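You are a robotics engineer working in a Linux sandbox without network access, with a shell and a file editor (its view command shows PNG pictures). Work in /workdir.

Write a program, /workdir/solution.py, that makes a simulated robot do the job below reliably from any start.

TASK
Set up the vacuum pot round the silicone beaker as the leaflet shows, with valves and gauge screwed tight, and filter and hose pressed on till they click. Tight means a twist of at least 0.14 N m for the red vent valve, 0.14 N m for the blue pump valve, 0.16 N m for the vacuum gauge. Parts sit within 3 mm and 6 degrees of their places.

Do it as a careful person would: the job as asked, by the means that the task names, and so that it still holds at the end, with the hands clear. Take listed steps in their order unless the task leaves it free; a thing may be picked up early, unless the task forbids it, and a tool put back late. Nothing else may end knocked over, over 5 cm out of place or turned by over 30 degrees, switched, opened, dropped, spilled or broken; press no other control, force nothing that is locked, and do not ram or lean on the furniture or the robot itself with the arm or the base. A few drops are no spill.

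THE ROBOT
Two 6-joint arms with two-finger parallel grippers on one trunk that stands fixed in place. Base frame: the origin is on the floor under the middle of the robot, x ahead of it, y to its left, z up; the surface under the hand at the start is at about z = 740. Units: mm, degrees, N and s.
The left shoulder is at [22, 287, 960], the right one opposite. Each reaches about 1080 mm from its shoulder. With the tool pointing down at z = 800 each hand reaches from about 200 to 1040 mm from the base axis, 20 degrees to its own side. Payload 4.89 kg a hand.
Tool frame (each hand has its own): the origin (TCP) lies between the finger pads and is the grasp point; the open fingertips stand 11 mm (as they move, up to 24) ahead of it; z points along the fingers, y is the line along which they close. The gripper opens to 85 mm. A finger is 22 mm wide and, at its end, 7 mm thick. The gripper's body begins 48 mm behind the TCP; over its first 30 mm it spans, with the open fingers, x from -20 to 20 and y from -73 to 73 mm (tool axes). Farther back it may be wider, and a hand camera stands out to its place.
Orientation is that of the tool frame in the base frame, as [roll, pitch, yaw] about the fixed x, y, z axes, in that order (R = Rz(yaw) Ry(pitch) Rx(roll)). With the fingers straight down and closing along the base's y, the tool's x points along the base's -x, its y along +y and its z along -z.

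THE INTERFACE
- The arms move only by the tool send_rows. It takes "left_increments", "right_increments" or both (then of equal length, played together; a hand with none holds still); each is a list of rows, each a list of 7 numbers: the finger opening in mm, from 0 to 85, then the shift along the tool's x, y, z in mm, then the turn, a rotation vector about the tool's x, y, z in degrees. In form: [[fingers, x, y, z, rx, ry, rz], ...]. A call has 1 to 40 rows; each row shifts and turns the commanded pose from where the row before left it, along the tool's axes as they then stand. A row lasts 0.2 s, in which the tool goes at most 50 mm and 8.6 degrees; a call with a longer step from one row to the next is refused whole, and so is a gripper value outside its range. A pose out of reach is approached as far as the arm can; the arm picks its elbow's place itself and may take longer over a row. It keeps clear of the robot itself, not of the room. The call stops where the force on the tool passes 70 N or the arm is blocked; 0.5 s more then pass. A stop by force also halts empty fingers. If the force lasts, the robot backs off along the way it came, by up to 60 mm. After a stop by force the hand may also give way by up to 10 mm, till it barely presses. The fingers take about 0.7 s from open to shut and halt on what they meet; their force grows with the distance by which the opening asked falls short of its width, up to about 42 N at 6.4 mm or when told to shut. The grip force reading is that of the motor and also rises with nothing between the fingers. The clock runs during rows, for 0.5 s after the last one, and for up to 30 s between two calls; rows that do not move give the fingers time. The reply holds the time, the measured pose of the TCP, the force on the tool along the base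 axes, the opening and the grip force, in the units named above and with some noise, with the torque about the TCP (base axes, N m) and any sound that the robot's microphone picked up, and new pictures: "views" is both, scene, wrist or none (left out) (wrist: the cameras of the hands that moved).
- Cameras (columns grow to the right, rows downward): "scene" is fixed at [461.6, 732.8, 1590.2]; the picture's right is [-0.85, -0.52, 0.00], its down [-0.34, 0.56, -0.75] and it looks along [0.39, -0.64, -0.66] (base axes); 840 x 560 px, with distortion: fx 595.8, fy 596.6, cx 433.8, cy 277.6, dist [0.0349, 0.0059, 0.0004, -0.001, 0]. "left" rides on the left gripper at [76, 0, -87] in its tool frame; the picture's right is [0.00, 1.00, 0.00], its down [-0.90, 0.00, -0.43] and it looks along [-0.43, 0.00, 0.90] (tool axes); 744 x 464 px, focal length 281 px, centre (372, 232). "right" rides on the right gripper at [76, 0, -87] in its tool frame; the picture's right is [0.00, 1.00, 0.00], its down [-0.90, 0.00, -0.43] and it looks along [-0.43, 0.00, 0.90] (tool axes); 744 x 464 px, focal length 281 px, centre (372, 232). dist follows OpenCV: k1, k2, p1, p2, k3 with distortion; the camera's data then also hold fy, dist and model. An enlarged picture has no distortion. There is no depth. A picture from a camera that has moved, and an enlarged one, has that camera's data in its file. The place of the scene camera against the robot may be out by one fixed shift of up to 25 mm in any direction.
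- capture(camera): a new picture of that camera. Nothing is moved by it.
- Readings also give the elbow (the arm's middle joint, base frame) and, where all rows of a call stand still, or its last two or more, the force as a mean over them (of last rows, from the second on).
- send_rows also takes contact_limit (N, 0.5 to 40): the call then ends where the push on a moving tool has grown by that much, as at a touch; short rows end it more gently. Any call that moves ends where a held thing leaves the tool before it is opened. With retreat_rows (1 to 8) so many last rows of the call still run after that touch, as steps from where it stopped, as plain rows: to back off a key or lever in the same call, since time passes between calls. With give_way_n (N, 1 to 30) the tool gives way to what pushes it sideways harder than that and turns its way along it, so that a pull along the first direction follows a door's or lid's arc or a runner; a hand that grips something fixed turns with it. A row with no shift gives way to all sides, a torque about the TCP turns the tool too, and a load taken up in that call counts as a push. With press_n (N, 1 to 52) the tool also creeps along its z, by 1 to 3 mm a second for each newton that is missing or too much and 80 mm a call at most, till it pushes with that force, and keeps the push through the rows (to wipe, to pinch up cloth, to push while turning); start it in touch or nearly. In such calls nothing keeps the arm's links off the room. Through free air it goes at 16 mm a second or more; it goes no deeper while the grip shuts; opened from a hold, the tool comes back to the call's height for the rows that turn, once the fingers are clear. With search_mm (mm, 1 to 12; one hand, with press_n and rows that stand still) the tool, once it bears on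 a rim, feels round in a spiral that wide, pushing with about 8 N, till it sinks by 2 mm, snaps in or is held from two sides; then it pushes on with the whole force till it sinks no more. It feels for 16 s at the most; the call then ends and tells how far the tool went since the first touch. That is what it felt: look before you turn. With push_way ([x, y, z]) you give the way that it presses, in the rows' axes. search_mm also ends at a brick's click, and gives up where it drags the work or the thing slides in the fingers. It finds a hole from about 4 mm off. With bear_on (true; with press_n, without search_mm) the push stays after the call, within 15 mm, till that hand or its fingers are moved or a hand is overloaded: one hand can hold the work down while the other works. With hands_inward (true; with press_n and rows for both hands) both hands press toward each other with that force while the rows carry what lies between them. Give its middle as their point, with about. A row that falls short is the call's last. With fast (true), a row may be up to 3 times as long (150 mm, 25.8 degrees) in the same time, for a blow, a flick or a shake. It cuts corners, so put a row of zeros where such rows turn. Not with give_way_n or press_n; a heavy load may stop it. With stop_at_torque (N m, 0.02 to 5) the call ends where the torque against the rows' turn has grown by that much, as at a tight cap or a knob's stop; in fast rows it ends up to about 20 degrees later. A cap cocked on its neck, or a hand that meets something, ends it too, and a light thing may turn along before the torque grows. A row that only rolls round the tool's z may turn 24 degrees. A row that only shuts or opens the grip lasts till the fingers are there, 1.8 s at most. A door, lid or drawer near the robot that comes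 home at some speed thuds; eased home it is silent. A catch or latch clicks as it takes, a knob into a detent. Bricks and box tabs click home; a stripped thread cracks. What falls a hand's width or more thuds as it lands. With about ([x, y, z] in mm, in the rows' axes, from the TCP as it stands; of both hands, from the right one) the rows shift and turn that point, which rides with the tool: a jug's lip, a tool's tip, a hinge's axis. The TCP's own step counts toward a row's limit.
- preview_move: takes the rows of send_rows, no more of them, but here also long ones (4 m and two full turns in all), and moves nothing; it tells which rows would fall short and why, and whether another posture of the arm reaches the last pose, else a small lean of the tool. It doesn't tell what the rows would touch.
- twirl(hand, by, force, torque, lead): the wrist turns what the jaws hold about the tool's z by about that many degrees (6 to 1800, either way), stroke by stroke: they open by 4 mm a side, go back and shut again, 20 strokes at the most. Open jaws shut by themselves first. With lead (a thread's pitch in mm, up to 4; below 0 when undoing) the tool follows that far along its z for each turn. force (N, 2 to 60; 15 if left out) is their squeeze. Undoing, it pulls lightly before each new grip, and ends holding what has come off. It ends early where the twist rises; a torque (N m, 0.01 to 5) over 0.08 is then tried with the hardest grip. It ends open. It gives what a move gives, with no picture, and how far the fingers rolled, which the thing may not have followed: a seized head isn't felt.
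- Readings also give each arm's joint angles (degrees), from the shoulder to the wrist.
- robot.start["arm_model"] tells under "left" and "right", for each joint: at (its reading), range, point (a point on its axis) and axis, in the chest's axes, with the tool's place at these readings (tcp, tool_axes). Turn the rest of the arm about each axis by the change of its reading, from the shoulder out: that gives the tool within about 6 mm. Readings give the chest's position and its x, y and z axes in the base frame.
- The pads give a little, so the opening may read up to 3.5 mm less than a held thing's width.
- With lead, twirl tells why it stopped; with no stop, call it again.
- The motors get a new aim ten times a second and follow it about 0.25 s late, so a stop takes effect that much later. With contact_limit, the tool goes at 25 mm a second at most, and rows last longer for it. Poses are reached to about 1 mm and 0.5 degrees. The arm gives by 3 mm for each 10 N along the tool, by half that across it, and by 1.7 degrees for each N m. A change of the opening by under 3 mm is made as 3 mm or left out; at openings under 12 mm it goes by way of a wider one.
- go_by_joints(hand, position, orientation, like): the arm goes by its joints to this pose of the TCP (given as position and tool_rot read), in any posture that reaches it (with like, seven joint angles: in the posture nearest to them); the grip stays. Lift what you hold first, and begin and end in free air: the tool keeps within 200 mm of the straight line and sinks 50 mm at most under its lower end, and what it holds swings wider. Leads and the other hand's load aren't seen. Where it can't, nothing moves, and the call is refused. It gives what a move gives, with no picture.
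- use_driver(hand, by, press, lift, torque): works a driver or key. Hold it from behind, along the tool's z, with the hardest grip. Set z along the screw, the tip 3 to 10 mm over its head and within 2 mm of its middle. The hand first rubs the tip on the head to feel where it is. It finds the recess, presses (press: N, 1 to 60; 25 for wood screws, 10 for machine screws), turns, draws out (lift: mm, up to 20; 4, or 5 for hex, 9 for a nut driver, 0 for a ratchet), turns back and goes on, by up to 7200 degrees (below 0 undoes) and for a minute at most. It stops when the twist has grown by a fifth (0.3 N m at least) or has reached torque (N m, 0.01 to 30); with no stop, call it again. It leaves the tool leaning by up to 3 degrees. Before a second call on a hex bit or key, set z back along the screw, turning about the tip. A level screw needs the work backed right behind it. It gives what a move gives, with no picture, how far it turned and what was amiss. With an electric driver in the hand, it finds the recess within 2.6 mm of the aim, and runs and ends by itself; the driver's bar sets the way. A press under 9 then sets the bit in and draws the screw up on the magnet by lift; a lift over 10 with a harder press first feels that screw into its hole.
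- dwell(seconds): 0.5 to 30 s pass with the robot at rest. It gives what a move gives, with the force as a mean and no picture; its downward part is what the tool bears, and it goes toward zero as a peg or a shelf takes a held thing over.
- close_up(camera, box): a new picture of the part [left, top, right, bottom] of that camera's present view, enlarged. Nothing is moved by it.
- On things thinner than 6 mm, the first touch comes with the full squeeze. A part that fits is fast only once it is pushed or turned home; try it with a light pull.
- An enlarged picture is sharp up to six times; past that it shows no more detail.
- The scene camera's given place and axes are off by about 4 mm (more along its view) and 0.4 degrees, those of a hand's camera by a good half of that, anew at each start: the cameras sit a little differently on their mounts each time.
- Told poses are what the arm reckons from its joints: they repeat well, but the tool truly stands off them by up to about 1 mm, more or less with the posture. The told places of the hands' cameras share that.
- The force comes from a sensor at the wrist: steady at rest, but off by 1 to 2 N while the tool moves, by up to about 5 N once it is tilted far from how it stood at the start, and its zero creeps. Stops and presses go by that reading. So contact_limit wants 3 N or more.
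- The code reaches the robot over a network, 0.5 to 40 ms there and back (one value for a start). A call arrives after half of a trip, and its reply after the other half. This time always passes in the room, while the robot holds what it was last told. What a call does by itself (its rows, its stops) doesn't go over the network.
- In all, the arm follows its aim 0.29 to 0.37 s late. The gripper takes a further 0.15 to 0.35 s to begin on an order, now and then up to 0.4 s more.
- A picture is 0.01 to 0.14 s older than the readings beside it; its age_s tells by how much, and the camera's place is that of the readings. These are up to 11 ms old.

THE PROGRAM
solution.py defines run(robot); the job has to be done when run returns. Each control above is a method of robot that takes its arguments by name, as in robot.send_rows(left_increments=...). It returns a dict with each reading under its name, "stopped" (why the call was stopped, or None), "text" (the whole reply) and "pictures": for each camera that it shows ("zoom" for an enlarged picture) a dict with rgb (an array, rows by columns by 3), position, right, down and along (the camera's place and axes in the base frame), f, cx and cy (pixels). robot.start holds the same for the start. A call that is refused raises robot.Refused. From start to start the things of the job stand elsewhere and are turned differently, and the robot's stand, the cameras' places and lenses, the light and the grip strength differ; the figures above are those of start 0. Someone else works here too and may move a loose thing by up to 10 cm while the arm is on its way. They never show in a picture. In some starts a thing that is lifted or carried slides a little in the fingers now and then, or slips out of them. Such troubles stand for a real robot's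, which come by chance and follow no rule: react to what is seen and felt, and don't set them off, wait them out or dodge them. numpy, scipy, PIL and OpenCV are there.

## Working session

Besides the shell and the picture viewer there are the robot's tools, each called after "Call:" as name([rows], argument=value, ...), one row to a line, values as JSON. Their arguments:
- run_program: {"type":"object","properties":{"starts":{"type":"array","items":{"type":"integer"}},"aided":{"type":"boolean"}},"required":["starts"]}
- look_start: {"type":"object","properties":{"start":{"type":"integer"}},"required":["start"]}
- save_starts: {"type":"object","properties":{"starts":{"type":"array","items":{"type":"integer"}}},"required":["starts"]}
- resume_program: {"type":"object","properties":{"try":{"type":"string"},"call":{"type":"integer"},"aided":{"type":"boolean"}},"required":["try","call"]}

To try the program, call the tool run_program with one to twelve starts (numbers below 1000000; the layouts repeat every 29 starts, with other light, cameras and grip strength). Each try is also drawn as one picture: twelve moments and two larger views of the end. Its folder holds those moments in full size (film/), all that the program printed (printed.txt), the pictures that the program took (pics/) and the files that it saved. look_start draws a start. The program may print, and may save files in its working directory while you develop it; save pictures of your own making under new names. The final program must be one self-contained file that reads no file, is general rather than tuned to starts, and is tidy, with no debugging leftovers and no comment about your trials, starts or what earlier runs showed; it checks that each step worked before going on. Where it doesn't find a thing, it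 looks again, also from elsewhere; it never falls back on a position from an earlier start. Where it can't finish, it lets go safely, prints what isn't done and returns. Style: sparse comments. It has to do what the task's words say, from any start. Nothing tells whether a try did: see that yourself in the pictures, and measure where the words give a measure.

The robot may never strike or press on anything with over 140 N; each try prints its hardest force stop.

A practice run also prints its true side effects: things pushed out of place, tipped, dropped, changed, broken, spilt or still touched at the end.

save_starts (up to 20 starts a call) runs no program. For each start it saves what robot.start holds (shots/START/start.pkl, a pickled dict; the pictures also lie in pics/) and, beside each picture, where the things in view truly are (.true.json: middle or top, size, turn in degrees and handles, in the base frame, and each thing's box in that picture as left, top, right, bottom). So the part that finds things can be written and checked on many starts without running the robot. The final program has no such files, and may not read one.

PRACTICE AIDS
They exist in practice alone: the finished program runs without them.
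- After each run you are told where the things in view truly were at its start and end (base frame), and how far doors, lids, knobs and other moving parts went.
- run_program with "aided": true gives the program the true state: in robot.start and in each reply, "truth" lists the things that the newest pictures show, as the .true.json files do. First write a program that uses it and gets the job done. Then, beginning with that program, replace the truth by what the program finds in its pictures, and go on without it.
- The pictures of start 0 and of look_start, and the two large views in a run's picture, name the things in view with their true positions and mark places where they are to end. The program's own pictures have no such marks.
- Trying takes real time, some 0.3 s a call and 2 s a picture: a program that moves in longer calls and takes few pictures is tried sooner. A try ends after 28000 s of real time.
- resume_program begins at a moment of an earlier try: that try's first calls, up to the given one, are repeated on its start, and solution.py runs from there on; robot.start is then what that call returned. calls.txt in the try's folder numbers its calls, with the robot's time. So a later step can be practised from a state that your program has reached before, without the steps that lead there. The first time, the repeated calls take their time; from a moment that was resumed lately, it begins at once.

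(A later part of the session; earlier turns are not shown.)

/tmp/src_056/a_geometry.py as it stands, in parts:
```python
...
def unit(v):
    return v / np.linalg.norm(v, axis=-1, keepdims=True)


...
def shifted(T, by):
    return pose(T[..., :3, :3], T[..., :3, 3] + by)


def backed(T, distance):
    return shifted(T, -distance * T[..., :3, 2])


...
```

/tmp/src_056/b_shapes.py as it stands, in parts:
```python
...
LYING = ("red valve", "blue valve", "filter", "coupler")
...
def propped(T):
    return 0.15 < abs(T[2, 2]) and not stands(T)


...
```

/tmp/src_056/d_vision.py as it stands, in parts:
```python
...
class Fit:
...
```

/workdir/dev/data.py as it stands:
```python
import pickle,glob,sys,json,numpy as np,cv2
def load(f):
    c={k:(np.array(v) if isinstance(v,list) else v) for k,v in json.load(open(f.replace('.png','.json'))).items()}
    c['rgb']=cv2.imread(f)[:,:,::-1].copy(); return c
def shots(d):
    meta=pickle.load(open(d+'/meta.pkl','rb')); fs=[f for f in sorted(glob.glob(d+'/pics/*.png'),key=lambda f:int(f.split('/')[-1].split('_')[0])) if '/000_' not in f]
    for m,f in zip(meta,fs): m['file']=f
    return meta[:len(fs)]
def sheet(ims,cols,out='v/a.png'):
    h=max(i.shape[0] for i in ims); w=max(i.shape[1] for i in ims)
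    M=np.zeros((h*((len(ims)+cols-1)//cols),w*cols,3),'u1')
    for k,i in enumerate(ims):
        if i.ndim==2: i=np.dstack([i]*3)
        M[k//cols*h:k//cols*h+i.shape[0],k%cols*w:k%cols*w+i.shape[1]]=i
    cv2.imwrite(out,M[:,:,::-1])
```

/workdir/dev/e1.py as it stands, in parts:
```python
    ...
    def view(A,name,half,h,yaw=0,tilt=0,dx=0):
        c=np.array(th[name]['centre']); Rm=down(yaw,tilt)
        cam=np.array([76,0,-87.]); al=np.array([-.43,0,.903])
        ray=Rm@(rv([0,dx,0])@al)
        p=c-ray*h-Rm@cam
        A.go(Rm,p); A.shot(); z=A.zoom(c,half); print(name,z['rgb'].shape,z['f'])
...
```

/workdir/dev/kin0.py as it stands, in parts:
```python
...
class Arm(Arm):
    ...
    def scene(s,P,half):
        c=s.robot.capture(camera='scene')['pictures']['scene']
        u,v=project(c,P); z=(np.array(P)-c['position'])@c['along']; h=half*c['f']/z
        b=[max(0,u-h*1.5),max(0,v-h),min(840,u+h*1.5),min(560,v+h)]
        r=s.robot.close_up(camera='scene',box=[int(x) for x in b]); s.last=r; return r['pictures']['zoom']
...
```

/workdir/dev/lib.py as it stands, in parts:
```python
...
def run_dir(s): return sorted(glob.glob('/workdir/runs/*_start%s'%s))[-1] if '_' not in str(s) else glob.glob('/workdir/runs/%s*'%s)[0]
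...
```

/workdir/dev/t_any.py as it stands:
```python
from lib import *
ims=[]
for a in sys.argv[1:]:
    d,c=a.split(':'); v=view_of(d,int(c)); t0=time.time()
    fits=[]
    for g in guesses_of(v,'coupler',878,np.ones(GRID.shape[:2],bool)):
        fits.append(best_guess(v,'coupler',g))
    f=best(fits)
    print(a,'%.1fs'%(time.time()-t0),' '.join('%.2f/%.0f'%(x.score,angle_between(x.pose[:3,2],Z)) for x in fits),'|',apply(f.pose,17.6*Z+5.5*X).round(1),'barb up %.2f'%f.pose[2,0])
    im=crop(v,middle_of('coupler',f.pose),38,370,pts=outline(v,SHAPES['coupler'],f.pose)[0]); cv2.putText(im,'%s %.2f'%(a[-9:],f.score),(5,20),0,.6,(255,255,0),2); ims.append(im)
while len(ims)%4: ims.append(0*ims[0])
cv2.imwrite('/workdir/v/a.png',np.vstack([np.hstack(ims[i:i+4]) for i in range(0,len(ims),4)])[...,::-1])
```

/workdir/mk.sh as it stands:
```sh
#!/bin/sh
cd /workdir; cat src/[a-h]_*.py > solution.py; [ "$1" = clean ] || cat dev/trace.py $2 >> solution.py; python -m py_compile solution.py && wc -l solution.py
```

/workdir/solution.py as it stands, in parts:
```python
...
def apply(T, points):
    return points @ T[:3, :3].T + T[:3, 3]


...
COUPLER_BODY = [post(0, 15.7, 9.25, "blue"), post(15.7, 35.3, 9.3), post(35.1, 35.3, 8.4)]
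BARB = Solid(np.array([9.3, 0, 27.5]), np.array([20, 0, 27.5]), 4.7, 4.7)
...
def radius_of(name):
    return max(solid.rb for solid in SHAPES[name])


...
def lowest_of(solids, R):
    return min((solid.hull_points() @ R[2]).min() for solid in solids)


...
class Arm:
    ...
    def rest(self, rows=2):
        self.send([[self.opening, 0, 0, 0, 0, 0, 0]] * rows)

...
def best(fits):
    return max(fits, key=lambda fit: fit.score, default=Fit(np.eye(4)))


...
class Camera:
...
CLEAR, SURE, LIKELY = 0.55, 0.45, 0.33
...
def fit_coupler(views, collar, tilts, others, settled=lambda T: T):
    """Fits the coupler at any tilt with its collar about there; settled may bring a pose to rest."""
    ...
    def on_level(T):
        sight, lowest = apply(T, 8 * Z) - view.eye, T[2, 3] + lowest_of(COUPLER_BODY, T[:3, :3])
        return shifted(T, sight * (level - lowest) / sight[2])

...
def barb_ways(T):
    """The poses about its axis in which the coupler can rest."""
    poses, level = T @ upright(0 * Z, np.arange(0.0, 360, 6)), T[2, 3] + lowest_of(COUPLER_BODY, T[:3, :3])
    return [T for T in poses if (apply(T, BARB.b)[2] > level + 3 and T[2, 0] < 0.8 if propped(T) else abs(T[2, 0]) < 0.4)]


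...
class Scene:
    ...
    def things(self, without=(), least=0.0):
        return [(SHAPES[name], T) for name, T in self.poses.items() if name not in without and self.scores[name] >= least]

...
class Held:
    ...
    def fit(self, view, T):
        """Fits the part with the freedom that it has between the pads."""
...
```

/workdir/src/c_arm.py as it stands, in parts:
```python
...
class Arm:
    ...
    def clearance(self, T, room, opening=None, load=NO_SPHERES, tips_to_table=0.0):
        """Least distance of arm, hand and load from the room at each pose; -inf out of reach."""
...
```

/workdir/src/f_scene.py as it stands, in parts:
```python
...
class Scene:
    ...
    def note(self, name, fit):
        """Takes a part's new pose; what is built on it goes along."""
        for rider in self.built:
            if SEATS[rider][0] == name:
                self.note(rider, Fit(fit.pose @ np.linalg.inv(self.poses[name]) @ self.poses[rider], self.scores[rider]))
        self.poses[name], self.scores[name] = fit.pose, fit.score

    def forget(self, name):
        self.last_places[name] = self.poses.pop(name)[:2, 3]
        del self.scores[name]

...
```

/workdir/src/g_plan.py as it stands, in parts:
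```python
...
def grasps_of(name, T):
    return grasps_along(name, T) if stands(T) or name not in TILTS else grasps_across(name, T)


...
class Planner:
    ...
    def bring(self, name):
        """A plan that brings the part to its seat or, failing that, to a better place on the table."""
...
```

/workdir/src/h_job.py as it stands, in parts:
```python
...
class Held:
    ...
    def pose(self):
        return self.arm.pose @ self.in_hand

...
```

View /workdir/v/a.png

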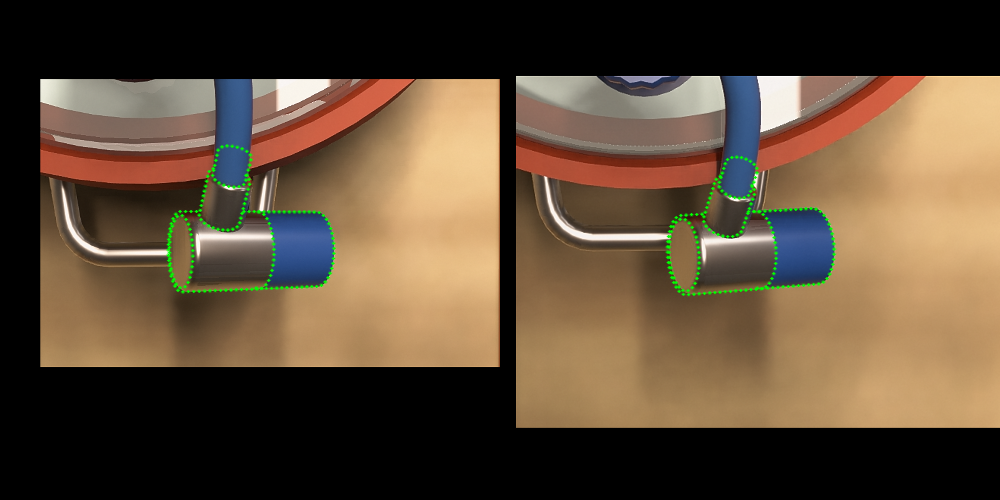

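```bash
cd /workdir; cat > dev/t_hang3.py <<'EOF'
from lib import *
d='056_start1020'
S=Scene(); S.__dict__.update(pickle.load(open(run_dir(d)+'/scene412.pkl','rb'))); S.forget('coupler')
class Rob: pass
r=Rob(); r.start=pickle.load(open(run_dir(d)+'/start.pkl','rb')); arms=[Arm(r,'left'),Arm(r,'right')]; P=Planner(S,arms)
z=unit(np.array([.93,.03,.37])); x=unit(np.cross(np.cross(z,[-.21,-.77,.6]),z)); R=np.c_[x,np.cross(z,x),z]; T=pose(R,np.array([627.5,137.3,986.5])-R@[5.5,0,17.6])
gs=list(grasps_of('coupler',T)); print(len(gs))
out=[]
for g in gs:
    for arm in arms:
        room=P.room(arm,['coupler'])
        c=[arm.clearance(t[None],room,g.hold.opening,tips_to_table=20)[0] for t in (g.tool,backed(g.tool,25),backed(g.tool,50),shifted(g.tool,70*Z))]
        out.append((min(c),np.round(c,1),arm.name,g.hold.at,g.hold.opening,g.tool[:3,2],g.cost))
for o in sorted(out,key=lambda o:-o[0])[:12]: print(o[1:])
S.note('coupler',Fit(T,.8)); S.tangled=False
try: p=P.bring('coupler'); print(p.arm.name,p.cost,p.final,p.grasp.hold,bool(p.second),p.goal[:3,3])
except Trouble as t: print(t)
EOF
export OMP_NUM_THREADS=1; python dev/t_hang3.py; python - <<'EOF'
import sys; sys.path.insert(0,'dev'); from ed import sub
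sub('g','[:3 if name in LYING else 7]','[:3 if name in LYING and not propped(T) else 7]')
EOF
python dev/t_hang3.py
```

```text
140
(array([-1.2, 16.9, 38.3, 34.8]), 'left', 3.3000000000000007, 25.7, array([ 0.5 , -0.16, -0.85]), 3.3333333333333335)
(array([-1.2, 16.9, 38.3, 34.8]), 'right', 3.3000000000000007, 25.7, array([ 0.5 , -0.16, -0.85]), 3.3333333333333335)
(array([-1.2, 16.9, 38.3, 34.8]), 'left', 3.3000000000000007, 25.7, array([ 0.5 , -0.16, -0.85]), 3.3333333333333335)
(array([-1.2, 16.9, 38.3, 34.8]), 'right', 3.3000000000000007, 25.7, array([ 0.5 , -0.16, -0.85]), 3.3333333333333335)
(array([-1.3, 15.1, 34.4, 35.7]), 'left', 3.3000000000000007, 25.7, array([ 0.71, -0.14, -0.69]), 3.166666666666667)
(array([-1.3, 15.1, 34.4, 35.7]), 'right', 3.3000000000000007, 25.7, array([ 0.71, -0.14, -0.69]), 3.166666666666667)
(array([-1.3, 15.1, 34.4, 35.7]), 'left', 3.3000000000000007, 25.7, array([ 0.71, -0.14, -0.69]), 3.166666666666667)
(array([-1.3, 15.1, 34.4, 35.7]), 'right', 3.3000000000000007, 25.7, array([ 0.71, -0.14, -0.69]), 3.166666666666667)
(array([-1.6, 16.5, 38. , 34.2]), 'left', 6.300000000000001, 25.7, array([ 0.5 , -0.16, -0.85]), 2.8333333333333335)
(array([-1.6, 16.5, 38. , 34.2]), 'right', 6.300000000000001, 25.7, array([ 0.5 , -0.16, -0.85]), 2.8333333333333335)
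(array([-1.6, 16.5, 38. , 34.2]), 'left', 6.300000000000001, 25.7, array([ 0.5 , -0.16, -0.85]), 2.8333333333333335)
(array([-1.6, 16.5, 38. , 34.2]), 'right', 6.300000000000001, 25.7, array([ 0.5 , -0.16, -0.85]), 2.8333333333333335)
no way to take the coupler
308
(array([ 7.7, 30.5, 54.4, 43. ]), 'right', 3.3000000000000007, 25.7, array([ 0.47, -0.48, -0.74]), 4.333333333333334)
(array([ 7.7, 30.5, 54.4, 43. ]), 'left', 3.3000000000000007, 25.7, array([ 0.47, -0.48, -0.74]), 4.333333333333334)
(array([ 7.7, 30.5, 54.4, 43. ]), 'right', 3.3000000000000007, 25.7, array([ 0.47, -0.48, -0.74]), 4.333333333333334)
(array([ 7.3, 30. , 54.2, 41.9]), 'right', 6.300000000000001, 25.7, array([ 0.47, -0.48, -0.74]), 3.8333333333333335)
(array([ 7.3, 30. , 54.2, 41.9]), 'left', 6.300000000000001, 25.7, array([ 0.47, -0.48, -0.74]), 3.8333333333333335)
(array([ 7.3, 30. , 54.2, 41.9]), 'right', 6.300000000000001, 25.7, array([ 0.47, -0.48, -0.74]), 3.8333333333333335)
(array([ 6.8, 29.6, 53.8, 40.6]), 'right', 10.3, 25.7, array([ 0.47, -0.48, -0.74]), 3.166666666666667)
(array([ 6.8, 29.6, 53.8, 40.6]), 'left', 10.3, 25.7, array([ 0.47, -0.48, -0.74]), 3.166666666666667)
(array([ 6.8, 29.6, 53.8, 40.6]), 'right', 10.3, 25.7, array([ 0.47, -0.48, -0.74]), 3.166666666666667)
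(array([ 6.3, 27.5, 50.3, 44.4]), 'left', 3.3000000000000007, 25.7, array([ 0.68, -0.44, -0.59]), 4.166666666666667)
(array([ 6.3, 27.5, 50.3, 44.4]), 'left', 3.3000000000000007, 25.7, array([ 0.68, -0.44, -0.59]), 4.166666666666667)
(array([ 5.4, 26.6, 49.6, 43.3]), 'left', 6.300000000000001, 25.7, array([ 0.68, -0.44, -0.59]), 3.6666666666666665)
left 6.056168989672225 True Hold(at=10.3, floor=2.5, width=18.7, opening=25.7, squeeze=0.0) False [ 653.74   90.78 1040.42]
```

```bash
cd /workdir; cat > /tmp/e4.py <<'EOF'
import sys; sys.path.insert(0,'dev'); from ed import sub
sub('g','abs(roll) / 4 * (name in LYING) * Z','min(3, abs(roll) / 4) * (name in LYING) * Z')
sub('e','''def fit_coupler(views, collar, tilts, others, settled=lambda T: T):
    """Fits the coupler at any tilt with its collar about there; settled may bring a pose to rest."""
''','''def fit_coupler(views, collar, tilts, others, level=None):
    """Fits the coupler at any tilt with its collar about there, resting on that level if one is given."""
    def settled(T):
        sight, lowest = apply(T, 8 * Z) - views[0].eye, T[2, 3] + lowest_of(COUPLER_BODY, T[:3, :3])
        return T if level is None else shifted(T, sight * (level - lowest) / sight[2])

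''')
sub('e','barb_ways(T), T), others, shift=2)','barb_ways(T, level is None), T), others, shift=2)')
sub('e','''    def on_level(T):
        sight, lowest = apply(T, 8 * Z) - view.eye, T[2, 3] + lowest_of(COUPLER_BODY, T[:3, :3])
        return shifted(T, sight * (level - lowest) / sight[2])

''','')
sub('e','others, on_level)','others, level)')
sub('e','def barb_ways(T):','def barb_ways(T, hanging):')
sub('e','''    return [T for T in poses if (apply(T, BARB.b)[2]''','''    return [T for T in poses if hanging or (apply(T, BARB.b)[2]''')
sub('h','''        rise = 2.0 if radius_of(name) > 25 or name in scene.last_places else 0.5
''','''        rise, aloft = 2.0 if radius_of(name) > 25 or name in scene.last_places else 0.5, expected[2, 3] > scene.table + 50
''')
sub('h','CLEAR if name in LYING and expected[2, 3] < scene.table + 50 else SURE','CLEAR if name in LYING and not aloft else SURE')
sub('h','barb_ways(fit.pose), expected)','barb_ways(fit.pose, aloft), expected)')
sub('h','''        fit = fit_coupler(views, collar, range(5, 180, 28), scene.things(["coupler"]))
''','''        fit = fit_coupler(views, collar, range(5, 180, 28), scene.things(["coupler"])) if views else best([])
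''')
EOF
python /tmp/e4.py; ./mk.sh clean; cat > dev/unused.py <<'EOF'
import ast,re,collections
s=open('/workdir/solution.py').read(); t=ast.parse(s)
words=collections.Counter(re.findall(r'[A-Za-z_]\w*',s))
for n in ast.walk(t):
    if isinstance(n,(ast.FunctionDef,ast.ClassDef)) and words[n.name]<2 and not n.name.startswith('__'): print('unused def',n.name)
    if isinstance(n,ast.FunctionDef):
        st={x.id for x in ast.walk(n) if isinstance(x,ast.Name) and isinstance(x.ctx,ast.Store)}|{a.arg for a in n.args.args}
        ld={x.id for x in ast.walk(n) if isinstance(x,ast.Name) and isinstance(x.ctx,ast.Load)}
        u=st-ld-{'_','self'}
        if u: print('unused local',n.name,u)
for n in t.body:
    if isinstance(n,ast.Assign):
        for x in ast.walk(n):
            if isinstance(x,ast.Name) and isinstance(x.ctx,ast.Store) and words[x.id]<2: print('unused global',x.id)
    if isinstance(n,(ast.Import,ast.ImportFrom)):
        for a in n.names:
            if words[a.asname or a.name]<2: print('unused import',a.name)
import builtins
defined={x.id for x in ast.walk(t) if isinstance(x,ast.Name) and isinstance(x.ctx,ast.Store)}|{x.name for x in ast.walk(t) if isinstance(x,(ast.FunctionDef,ast.ClassDef,ast.ExceptHandler))}|{x.arg for x in ast.walk(t) if isinstance(x,ast.arg)}|{a.asname or a.name for x in ast.walk(t) if isinstance(x,(ast.Import,ast.ImportFrom)) for a in x.names}|set(dir(builtins))
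print('undefined',{x.id for x in ast.walk(t) if isinstance(x,ast.Name)}-defined)
print('long lines',[(i+1,len(l)) for i,l in enumerate(s.split('\n')) if len(l)>140])
EOF
python dev/unused.py; export OMP_NUM_THREADS=1; python dev/t_hang3.py | tail -1; python dev/t_any.py 055_start1008:581 055_start1008:910 056_start1020:412; ./mk.sh
```

```text
2516 solution.py
undefined set()
long lines [(1393, 148), (1763, 143), (2098, 142), (2355, 147)]
left 6.911351925974247 True Hold(at=10.3, floor=2.5, width=18.7, opening=25.7, squeeze=0.0) False [ 653.74   90.78 1040.42]
055_start1008:581 10.4s 0.54/105 0.00/0 0.33/0 0.41/0 | [ 575.9 -154.1  894.4] barb up 0.53
055_start1008:910 2.7s 0.62/105 0.00/0 | [ 579.7 -143.1  891.4] barb up -0.02
056_start1020:412 7.3s 0.64/64 0.14/90 0.00/0 0.27/0 0.44/0 | [824.8  97.3 892.7] barb up -0.23
2608 solution.py
```

Call:
run_program(starts=[1020,1021,1022,1023,1024,1025,1026,1027,1028,1029,1030,1031])

```text
start 1020: the program ran to its end; ended at 1058 s after 524 calls; force stops 0; side effects: none; picture: runs/057_start1020/film.png
truly, at the start (base frame, mm): vacuum pot middle [655.0, 30.0, 929.0], turned -89.0 degrees; silicone beaker middle [809.0, -69.0, 918.0], turned 138.0 degrees; rubber gasket middle [859.0, 377.0, 887.0], turned 102.0 degrees; acrylic lid middle [624.0, 370.0, 899.0], turned 178.0 degrees; red vent valve middle [740.0, 212.0, 891.0], turned 131.0 degrees; blue pump valve middle [609.0, -211.0, 891.0], turned -152.0 degrees; vacuum gauge middle [941.0, -84.0, 897.0], turned 35.0 degrees; air filter middle [939.0, -186.0, 887.0], turned 69.0 degrees; blue hose coupler middle [827.0, 46.0, 887.0], turned 8.0 degrees
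truly, at the end (base frame, mm): vacuum pot middle [655.0, 30.0, 929.0], turned -89.0 degrees; silicone beaker middle [655.0, 30.0, 926.0], turned 138.0 degrees; rubber gasket middle [654.0, 30.0, 982.0], turned 101.0 degrees; acrylic lid middle [655.0, 30.0, 1005.0], turned 89.0 degrees; red vent valve middle [654.0, -30.0, 1029.0], turned 109.0 degrees; blue pump valve middle [656.0, 90.0, 1029.0], turned -173.0 degrees; vacuum gauge middle [655.0, 30.0, 1038.0], turned 73.0 degrees; air filter middle [654.0, -30.0, 1059.0], turned -44.0 degrees; blue hose coupler middle [659.0, 86.0, 1059.0], turned -138.0 degrees
coupler: no way to put the coupler on
coupler: the coupler now lies where it is easier to take

start 1021: the program ran to its end; ended at 986 s after 503 calls; force stops 0; side effects: none; picture: runs/057_start1021/film.png
truly, at the start (base frame, mm): vacuum pot middle [663.0, 104.0, 929.0], turned 179.0 degrees; silicone beaker middle [635.0, -45.0, 918.0], turned 35.0 degrees; rubber gasket middle [870.0, 352.0, 887.0], turned -88.0 degrees; acrylic lid middle [633.0, 328.0, 899.0], turned -26.0 degrees; red vent valve middle [604.0, -195.0, 891.0], turned -148.0 degrees; blue pump valve middle [538.0, -108.0, 891.0], turned -34.0 degrees; vacuum gauge middle [625.0, -127.0, 897.0], turned 6.0 degrees; air filter middle [766.0, -40.0, 887.0], turned 170.0 degrees; blue hose coupler middle [922.0, -41.0, 887.0], turned -12.0 degrees
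truly, at the end (base frame, mm): vacuum pot middle [663.0, 104.0, 929.0], turned 179.0 degrees; silicone beaker middle [663.0, 105.0, 926.0], turned 38.0 degrees; rubber gasket middle [662.0, 104.0, 982.0], turned -89.0 degrees; acrylic lid middle [663.0, 104.0, 1005.0], turned -2.0 degrees; red vent valve middle [603.0, 106.0, 1029.0], turned -104.0 degrees; blue pump valve middle [723.0, 102.0, 1029.0], turned 54.0 degrees; vacuum gauge middle [663.0, 104.0, 1038.0], turned 15.0 degrees; air filter middle [603.0, 106.0, 1059.0], turned -104.0 degrees; blue hose coupler middle [726.0, 106.0, 1059.0], turned -37.0 degrees
coupler: the coupler now lies where it is easier to take

start 1022: the program ran to its end; ended at 935 s after 479 calls; force stops 0; side effects: none; picture: runs/057_start1022/film.png
truly, at the start (base frame, mm): vacuum pot middle [651.0, 28.0, 929.0], turned 20.0 degrees; silicone beaker middle [713.0, -190.0, 918.0], turned -90.0 degrees; rubber gasket middle [890.0, 270.0, 887.0], turned -90.0 degrees; acrylic lid middle [665.0, 296.0, 899.0], turned -106.0 degrees; red vent valve middle [567.0, -266.0, 891.0], turned 140.0 degrees; blue pump valve middle [627.0, -174.0, 891.0], turned 82.0 degrees; vacuum gauge middle [965.0, -186.0, 897.0], turned 165.0 degrees; air filter middle [833.0, 29.0, 887.0], turned -142.0 degrees; blue hose coupler middle [842.0, -254.0, 887.0], turned -145.0 degrees; gauge block middle [805.0, -170.0, 885.0], turned -90.0 degrees
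truly, at the end (base frame, mm): vacuum pot middle [651.0, 28.0, 929.0], turned 20.0 degrees; silicone beaker middle [651.0, 29.0, 926.0], turned -89.0 degrees; rubber gasket middle [651.0, 28.0, 982.0], turned -89.0 degrees; acrylic lid middle [653.0, 27.0, 1005.0], turned 21.0 degrees; red vent valve middle [596.0, 6.0, 1029.0], turned -171.0 degrees; blue pump valve middle [709.0, 48.0, 1029.0], turned -163.0 degrees; vacuum gauge middle [653.0, 27.0, 1038.0], turned -172.0 degrees; air filter middle [596.0, 6.0, 1059.0], turned -43.0 degrees; blue hose coupler middle [713.0, 51.0, 1059.0], turned -59.0 degrees; gauge block middle [805.0, -170.0, 885.0], turned -90.0 degrees; blue vacuum hose middle [926.0, 74.0, 992.0]
gasket: the gasket has moved
blue valve: the right arm stopped: stopped in row 24 (right hand): the held thing left the tool; the commanded pose is now the measured one
blue valve: the right arm stopped: stopped in row 34 (right hand): the held thing left the tool; the commanded pose is now the measured one

start 1023: the program ran to its end; ended at 1219 s after 738 calls; force stops 0; side effects: none; picture: runs/057_start1023/film.png
truly, at the start (base frame, mm): vacuum pot middle [812.0, 23.0, 929.0], turned -89.0 degrees; silicone beaker middle [611.0, -84.0, 918.0], turned -145.0 degrees; rubber gasket middle [927.0, 279.0, 887.0], turned -89.0 degrees; acrylic lid middle [707.0, 328.0, 899.0], turned -101.0 degrees; red vent valve middle [666.0, 157.0, 891.0], turned -99.0 degrees; blue pump valve middle [977.0, -171.0, 891.0], turned -138.0 degrees; vacuum gauge middle [670.0, 11.0, 897.0], turned 84.0 degrees; air filter middle [764.0, -223.0, 887.0], turned -88.0 degrees; blue hose coupler middle [780.0, -148.0, 887.0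], turned -152.0 degrees
truly, at the end (base frame, mm): vacuum pot middle [812.0, 23.0, 929.0], turned -90.0 degrees; silicone beaker middle [812.0, 24.0, 926.0], turned -145.0 degrees; rubber gasket middle [812.0, 22.0, 982.0], turned -85.0 degrees; acrylic lid middle [812.0, 23.0, 1005.0], turned -90.0 degrees; red vent valve middle [812.0, 83.0, 1029.0], turned -174.0 degrees; blue pump valve middle [812.0, -37.0, 1029.0], turned -153.0 degrees; vacuum gauge middle [812.0, 23.0, 1038.0], turned 99.0 degrees; air filter middle [812.0, 83.0, 1059.0], turned 164.0 degrees; blue hose coupler middle [817.0, -35.0, 1059.0], turned -67.0 degrees
blue valve: the blue valve now lies where it is easier to take

start 1024: the program ran to its end; ended at 1050 s after 503 calls; force stops 0; side effects: none; picture: runs/057_start1024/film.png
truly, at the start (base frame, mm): vacuum pot middle [775.0, 30.0, 929.0], turned -90.0 degrees; silicone beaker middle [641.0, -236.0, 918.0], turned 56.0 degrees; rubber gasket middle [935.0, 277.0, 887.0], turned -87.0 degrees; acrylic lid middle [688.0, 327.0, 899.0], turned 116.0 degrees; red vent valve middle [786.0, -186.0, 891.0], turned -151.0 degrees; blue pump valve middle [654.0, -43.0, 891.0], turned -99.0 degrees; vacuum gauge middle [716.0, -134.0, 897.0], turned -67.0 degrees; air filter middle [775.0, -117.0, 887.0], turned 101.0 degrees; blue hose coupler middle [753.0, -252.0, 887.0], turned 61.0 degrees
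truly, at the end (base frame, mm): vacuum pot middle [775.0, 30.0, 929.0], turned -90.0 degrees; silicone beaker middle [776.0, 30.0, 926.0], turned 55.0 degrees; rubber gasket middle [776.0, 30.0, 982.0], turned -87.0 degrees; acrylic lid middle [776.0, 30.0, 1005.0], turned -90.0 degrees; red vent valve middle [776.0, 90.0, 1029.0], turned 165.0 degrees; blue pump valve middle [776.0, -30.0, 1029.0], turned -97.0 degrees; vacuum gauge middle [776.0, 30.0, 1038.0], turned -58.0 degrees; air filter middle [776.0, 90.0, 1059.0], turned 63.0 degrees; blue hose coupler middle [780.0, -33.0, 1059.0], turned -122.0 degrees
beaker: the beaker has moved
blue valve: the blue valve now lies where it is easier to take
filter: the filter now lies where it is easier to take

start 1025: the program ran to its end; ended at 1035 s after 484 calls; force stops 0; side effects: none; picture: runs/057_start1025/film.png
truly, at the start (base frame, mm): vacuum pot middle [687.0, 171.0, 929.0], turned 71.0 degrees; silicone beaker middle [999.0, -142.0, 918.0], turned 154.0 degrees; rubber gasket middle [930.0, 324.0, 887.0], turned -86.0 degrees; acrylic lid middle [704.0, 437.0, 899.0], turned 85.0 degrees; red vent valve middle [688.0, -221.0, 891.0], turned -48.0 degrees; blue pump valve middle [861.0, 32.0, 892.0], turned -130.0 degrees; vacuum gauge middle [711.0, -55.0, 897.0], turned 149.0 degrees; air filter middle [634.0, -42.0, 887.0], turned -172.0 degrees; blue hose coupler middle [876.0, -204.0, 887.0], turned -46.0 degrees
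truly, at the end (base frame, mm): vacuum pot middle [687.0, 171.0, 929.0], turned 71.0 degrees; silicone beaker middle [686.0, 170.0, 926.0], turned 126.0 degrees; rubber gasket middle [687.0, 172.0, 982.0], turned -85.0 degrees; acrylic lid middle [688.0, 173.0, 1005.0], turned -110.0 degrees; red vent valve middle [708.0, 229.0, 1029.0], turned -106.0 degrees; blue pump valve middle [668.0, 116.0, 1029.0], turned -159.0 degrees; vacuum gauge middle [688.0, 173.0, 1038.0], turned 158.0 degrees; air filter middle [708.0, 229.0, 1059.0], turned 63.0 degrees; blue hose coupler middle [673.0, 115.0, 1059.0], turned -104.0 degrees; blue vacuum hose middle [918.0, 75.0, 961.0]; gauge block middle [855.0, -120.0, 885.0], turned -90.0 degrees
blue valve: the blue valve now lies where it is easier to take
blue valve: the right arm stopped: stopped in row 30 (right hand): the held thing left the tool; the commanded pose is now the measured one

start 1026: the program ran to its end; ended at 1117 s after 540 calls; force stops 0; side effects: none; picture: runs/057_start1026/film.png
truly, at the start (base frame, mm): vacuum pot middle [670.0, 39.0, 929.0], turned 95.0 degrees; silicone beaker middle [666.0, -156.0, 918.0], turned 73.0 degrees; rubber gasket middle [890.0, 270.0, 887.0], turned -90.0 degrees; acrylic lid middle [642.0, 311.0, 899.0], turned 130.0 degrees; red vent valve middle [815.0, -259.0, 891.0], turned -173.0 degrees; blue pump valve middle [586.0, -250.0, 891.0], turned -177.0 degrees; vacuum gauge middle [933.0, -110.0, 897.0], turned -99.0 degrees; air filter middle [909.0, 11.0, 887.0], turned 92.0 degrees; blue hose coupler middle [890.0, -243.0, 887.0], turned 130.0 degrees; gauge block middle [805.0, -170.0, 885.0], turned -90.0 degrees
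truly, at the end (base frame, mm): vacuum pot middle [670.0, 39.0, 929.0], turned 95.0 degrees; silicone beaker middle [671.0, 38.0, 926.0], turned 74.0 degrees; rubber gasket middle [671.0, 39.0, 982.0], turned -90.0 degrees; acrylic lid middle [670.0, 39.0, 1005.0], turned -86.0 degrees; red vent valve middle [665.0, 98.0, 1029.0], turned -92.0 degrees; blue pump valve middle [674.0, -21.0, 1029.0], turned -119.0 degrees; vacuum gauge middle [670.0, 39.0, 1038.0], turned -75.0 degrees; air filter middle [665.0, 98.0, 1059.0], turned -179.0 degrees; blue hose coupler middle [679.0, -20.0, 1059.0], turned -75.0 degrees; gauge block middle [805.0, -170.0, 885.0], turned -90.0 degrees
lid: the left arm stopped: stopped in row 35 (left hand): the held thing left the tool; the commanded pose is now the measured one
red valve: the red valve now lies where it is easier to take
red valve: the red valve has moved
blue valve: the right arm stopped: stopped in row 35 (right hand): the held thing left the tool; the commanded pose is now the measured one
blue valve: the blue valve has left the fingers
blue valve: the blue valve now lies where it is easier to take
blue valve: the blue valve has moved

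start 1027: the program ran to its end; ended at 1207 s after 656 calls; force stops 0; side effects: none; picture: runs/057_start1027/film.png
truly, at the start (base frame, mm): vacuum pot middle [807.0, 85.0, 929.0], turned 91.0 degrees; silicone beaker middle [661.0, -118.0, 918.0], turned 179.0 degrees; rubber gasket middle [940.0, 320.0, 887.0], turned -90.0 degrees; acrylic lid middle [696.0, 366.0, 899.0], turned -60.0 degrees; red vent valve middle [635.0, -211.0, 891.0], turned -160.0 degrees; blue pump valve middle [661.0, 21.0, 891.0], turned 121.0 degrees; vacuum gauge middle [755.0, -156.0, 897.0], turned -170.0 degrees; air filter middle [927.0, -163.0, 887.0], turned 70.0 degrees; blue hose coupler middle [962.0, -83.0, 888.0], turned 97.0 degrees
truly, at the end (base frame, mm): vacuum pot middle [807.0, 85.0, 929.0], turned 91.0 degrees; silicone beaker middle [809.0, 85.0, 926.0], turned 179.0 degrees; rubber gasket middle [808.0, 86.0, 982.0], turned -90.0 degrees; acrylic lid middle [807.0, 87.0, 1005.0], turned -88.0 degrees; red vent valve middle [804.0, 147.0, 1029.0], turned -174.0 degrees; blue pump valve middle [810.0, 27.0, 1029.0], turned 173.0 degrees; vacuum gauge middle [807.0, 87.0, 1038.0], turned -161.0 degrees; air filter middle [804.0, 147.0, 1059.0], turned 178.0 degrees; blue hose coupler middle [815.0, 27.0, 1059.0], turned -86.0 degrees
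filter: the filter now lies where it is easier to take
coupler: the coupler has moved
coupler: the coupler has moved
coupler: the coupler has moved
coupler: the coupler doesn't show as it should in the fingers

start 1028: the program ran to its end; ended at 1132 s after 569 calls; force stops 0; side effects: none; picture: runs/057_start1028/film.png
truly, at the start (base frame, mm): vacuum pot middle [724.0, 61.0, 929.0], turned -89.0 degrees; silicone beaker middle [630.0, -121.0, 918.0], turned -165.0 degrees; rubber gasket middle [876.0, 364.0, 887.0], turned -83.0 degrees; acrylic lid middle [649.0, 302.0, 899.0], turned 87.0 degrees; red vent valve middle [724.0, -182.0, 891.0], turned -43.0 degrees; blue pump valve middle [568.0, 149.0, 891.0], turned 22.0 degrees; vacuum gauge middle [924.0, -189.0, 897.0], turned 138.0 degrees; air filter middle [559.0, -186.0, 887.0], turned -20.0 degrees; blue hose coupler middle [618.0, -199.0, 888.0], turned -21.0 degrees
truly, at the end (base frame, mm): vacuum pot middle [724.0, 62.0, 929.0], turned -89.0 degrees; silicone beaker middle [724.0, 62.0, 926.0], turned -165.0 degrees; rubber gasket middle [724.0, 63.0, 982.0], turned -78.0 degrees; acrylic lid middle [725.0, 63.0, 1005.0], turned -88.0 degrees; red vent valve middle [723.0, 123.0, 1029.0], turned -113.0 degrees; blue pump valve middle [727.0, 3.0, 1029.0], turned 81.0 degrees; vacuum gauge middle [725.0, 63.0, 1038.0], turned 149.0 degrees; air filter middle [723.0, 123.0, 1059.0], turned -178.0 degrees; blue hose coupler middle [732.0, 4.0, 1059.0], turned -88.0 degrees
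gasket: the gasket has moved
coupler: the grip on the coupler has the wrong width
coupler: the coupler has left the fingers
coupler: the right arm stopped: stopped in row 4 (right hand): the held thing left the tool; the commanded pose is now the measured one

start 1029: the program ran to its end; ended at 959 s after 486 calls; force stops 0; side effects: none; picture: runs/057_start1029/film.png
truly, at the start (base frame, mm): vacuum pot middle [725.0, 80.0, 929.0], turned -90.0 degrees; silicone beaker middle [709.0, -118.0, 918.0], turned -6.0 degrees; rubber gasket middle [890.0, 320.0, 887.0], turned -90.0 degrees; acrylic lid middle [663.0, 351.0, 899.0], turned 1.0 degrees; red vent valve middle [557.0, -168.0, 891.0], turned 120.0 degrees; blue pump valve middle [555.0, -220.0, 891.0], turned -36.0 degrees; vacuum gauge middle [899.0, -93.0, 897.0], turned 164.0 degrees; air filter middle [709.0, -194.0, 887.0], turned -113.0 degrees; blue hose coupler middle [597.0, 4.0, 887.0], turned -41.0 degrees
truly, at the end (base frame, mm): vacuum pot middle [725.0, 80.0, 929.0], turned -90.0 degrees; silicone beaker middle [726.0, 81.0, 926.0], turned -4.0 degrees; rubber gasket middle [725.0, 80.0, 982.0], turned -87.0 degrees; acrylic lid middle [723.0, 80.0, 1005.0], turned -90.0 degrees; red vent valve middle [723.0, 140.0, 1029.0], turned -175.0 degrees; blue pump valve middle [723.0, 20.0, 1029.0], turned -66.0 degrees; vacuum gauge middle [723.0, 80.0, 1038.0], turned 174.0 degrees; air filter middle [723.0, 140.0, 1059.0], turned 166.0 degrees; blue hose coupler middle [729.0, 21.0, 1059.0], turned -90.0 degrees
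beaker: the beaker has moved
blue valve: the right arm stopped: stopped in row 23 (right hand): the held thing left the tool; the commanded pose is now the measured one

start 1030: the program ran to its end; ended at 961 s after 484 calls; force stops 0; side effects: none; picture: runs/057_start1030/film.png
truly, at the start (base frame, mm): vacuum pot middle [745.0, 75.0, 929.0], turned -93.0 degrees; silicone beaker middle [692.0, -157.0, 918.0], turned -142.0 degrees; rubber gasket middle [890.0, 320.0, 887.0], turned -90.0 degrees; acrylic lid middle [656.0, 339.0, 899.0], turned -37.0 degrees; red vent valve middle [606.0, 158.0, 891.0], turned 6.0 degrees; blue pump valve middle [607.0, 30.0, 891.0], turned 74.0 degrees; vacuum gauge middle [894.0, -179.0, 897.0], turned 115.0 degrees; air filter middle [581.0, -156.0, 887.0], turned -95.0 degrees; blue hose coupler middle [959.0, -44.0, 887.0], turned -40.0 degrees
truly, at the end (base frame, mm): vacuum pot middle [745.0, 75.0, 929.0], turned -93.0 degrees; silicone beaker middle [746.0, 76.0, 926.0], turned -141.0 degrees; rubber gasket middle [744.0, 75.0, 982.0], turned -91.0 degrees; acrylic lid middle [743.0, 76.0, 1005.0], turned -94.0 degrees; red vent valve middle [747.0, 136.0, 1029.0], turned 66.0 degrees; blue pump valve middle [738.0, 16.0, 1029.0], turned 178.0 degrees; vacuum gauge middle [743.0, 76.0, 1038.0], turned 127.0 degrees; air filter middle [747.0, 136.0, 1059.0], turned -164.0 degrees; blue hose coupler middle [742.0, 20.0, 1059.0], turned -41.0 degrees
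filter: the right arm stopped: stopped in row 14 (right hand): the held thing left the tool; the commanded pose is now the measured one
coupler: the right arm stopped: stopped in row 17 (right hand): the held thing left the tool; the commanded pose is now the measured one

start 1031: the program ran to its end; ended at 953 s after 456 calls; force stops 0; side effects: none; picture: runs/057_start1031/film.png
truly, at the start (base frame, mm): vacuum pot middle [718.0, 181.0, 929.0], turned -93.0 degrees; silicone beaker middle [639.0, 9.0, 918.0], turned 10.0 degrees; rubber gasket middle [936.0, 389.0, 887.0], turned -89.0 degrees; acrylic lid middle [715.0, 424.0, 899.0], turned 98.0 degrees; red vent valve middle [713.0, 4.0, 891.0], turned 80.0 degrees; blue pump valve middle [758.0, -71.0, 891.0], turned -128.0 degrees; vacuum gauge middle [863.0, 81.0, 897.0], turned -139.0 degrees; air filter middle [758.0, -152.0, 887.0], turned 124.0 degrees; blue hose coupler middle [690.0, -137.0, 887.0], turned 102.0 degrees; gauge block middle [855.0, -70.0, 885.0], turned -90.0 degrees
truly, at the end (base frame, mm): vacuum pot middle [718.0, 181.0, 929.0], turned -93.0 degrees; silicone beaker middle [718.0, 180.0, 926.0], turned 9.0 degrees; rubber gasket middle [717.0, 180.0, 982.0], turned -89.0 degrees; acrylic lid middle [717.0, 179.0, 1005.0], turned -94.0 degrees; red vent valve middle [721.0, 239.0, 1029.0], turned -174.0 degrees; blue pump valve middle [714.0, 119.0, 1029.0], turned -164.0 degrees; vacuum gauge middle [717.0, 179.0, 1038.0], turned -126.0 degrees; air filter middle [721.0, 239.0, 1059.0], turned 178.0 degrees; blue hose coupler middle [719.0, 120.0, 1059.0], turned -86.0 degrees; gauge block middle [855.0, -70.0, 885.0], turned -90.0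 degrees
```

```bash
cd /workdir && cp -r src /tmp/src_057 && ./mk.sh clean && wc -l solution.py && awk 'length>140 {print FILENAME": "FNR": "length}' solution.py && python dev/unused.py; ls runs | tail -15
```

```text
2516 solution.py
2516 solution.py
solution.py: 1393: 148
solution.py: 1763: 143
solution.py: 2098: 142
solution.py: 2355: 147
undefined set()
long lines [(1393, 148), (1763, 143), (2098, 142), (2355, 147)]
056_start1018
056_start1019
056_start1020
057_start1020
057_start1021
057_start1022
057_start1023
057_start1024
057_start1025
057_start1026
057_start1027
057_start1028
057_start1029
057_start1030
057_start1031
```

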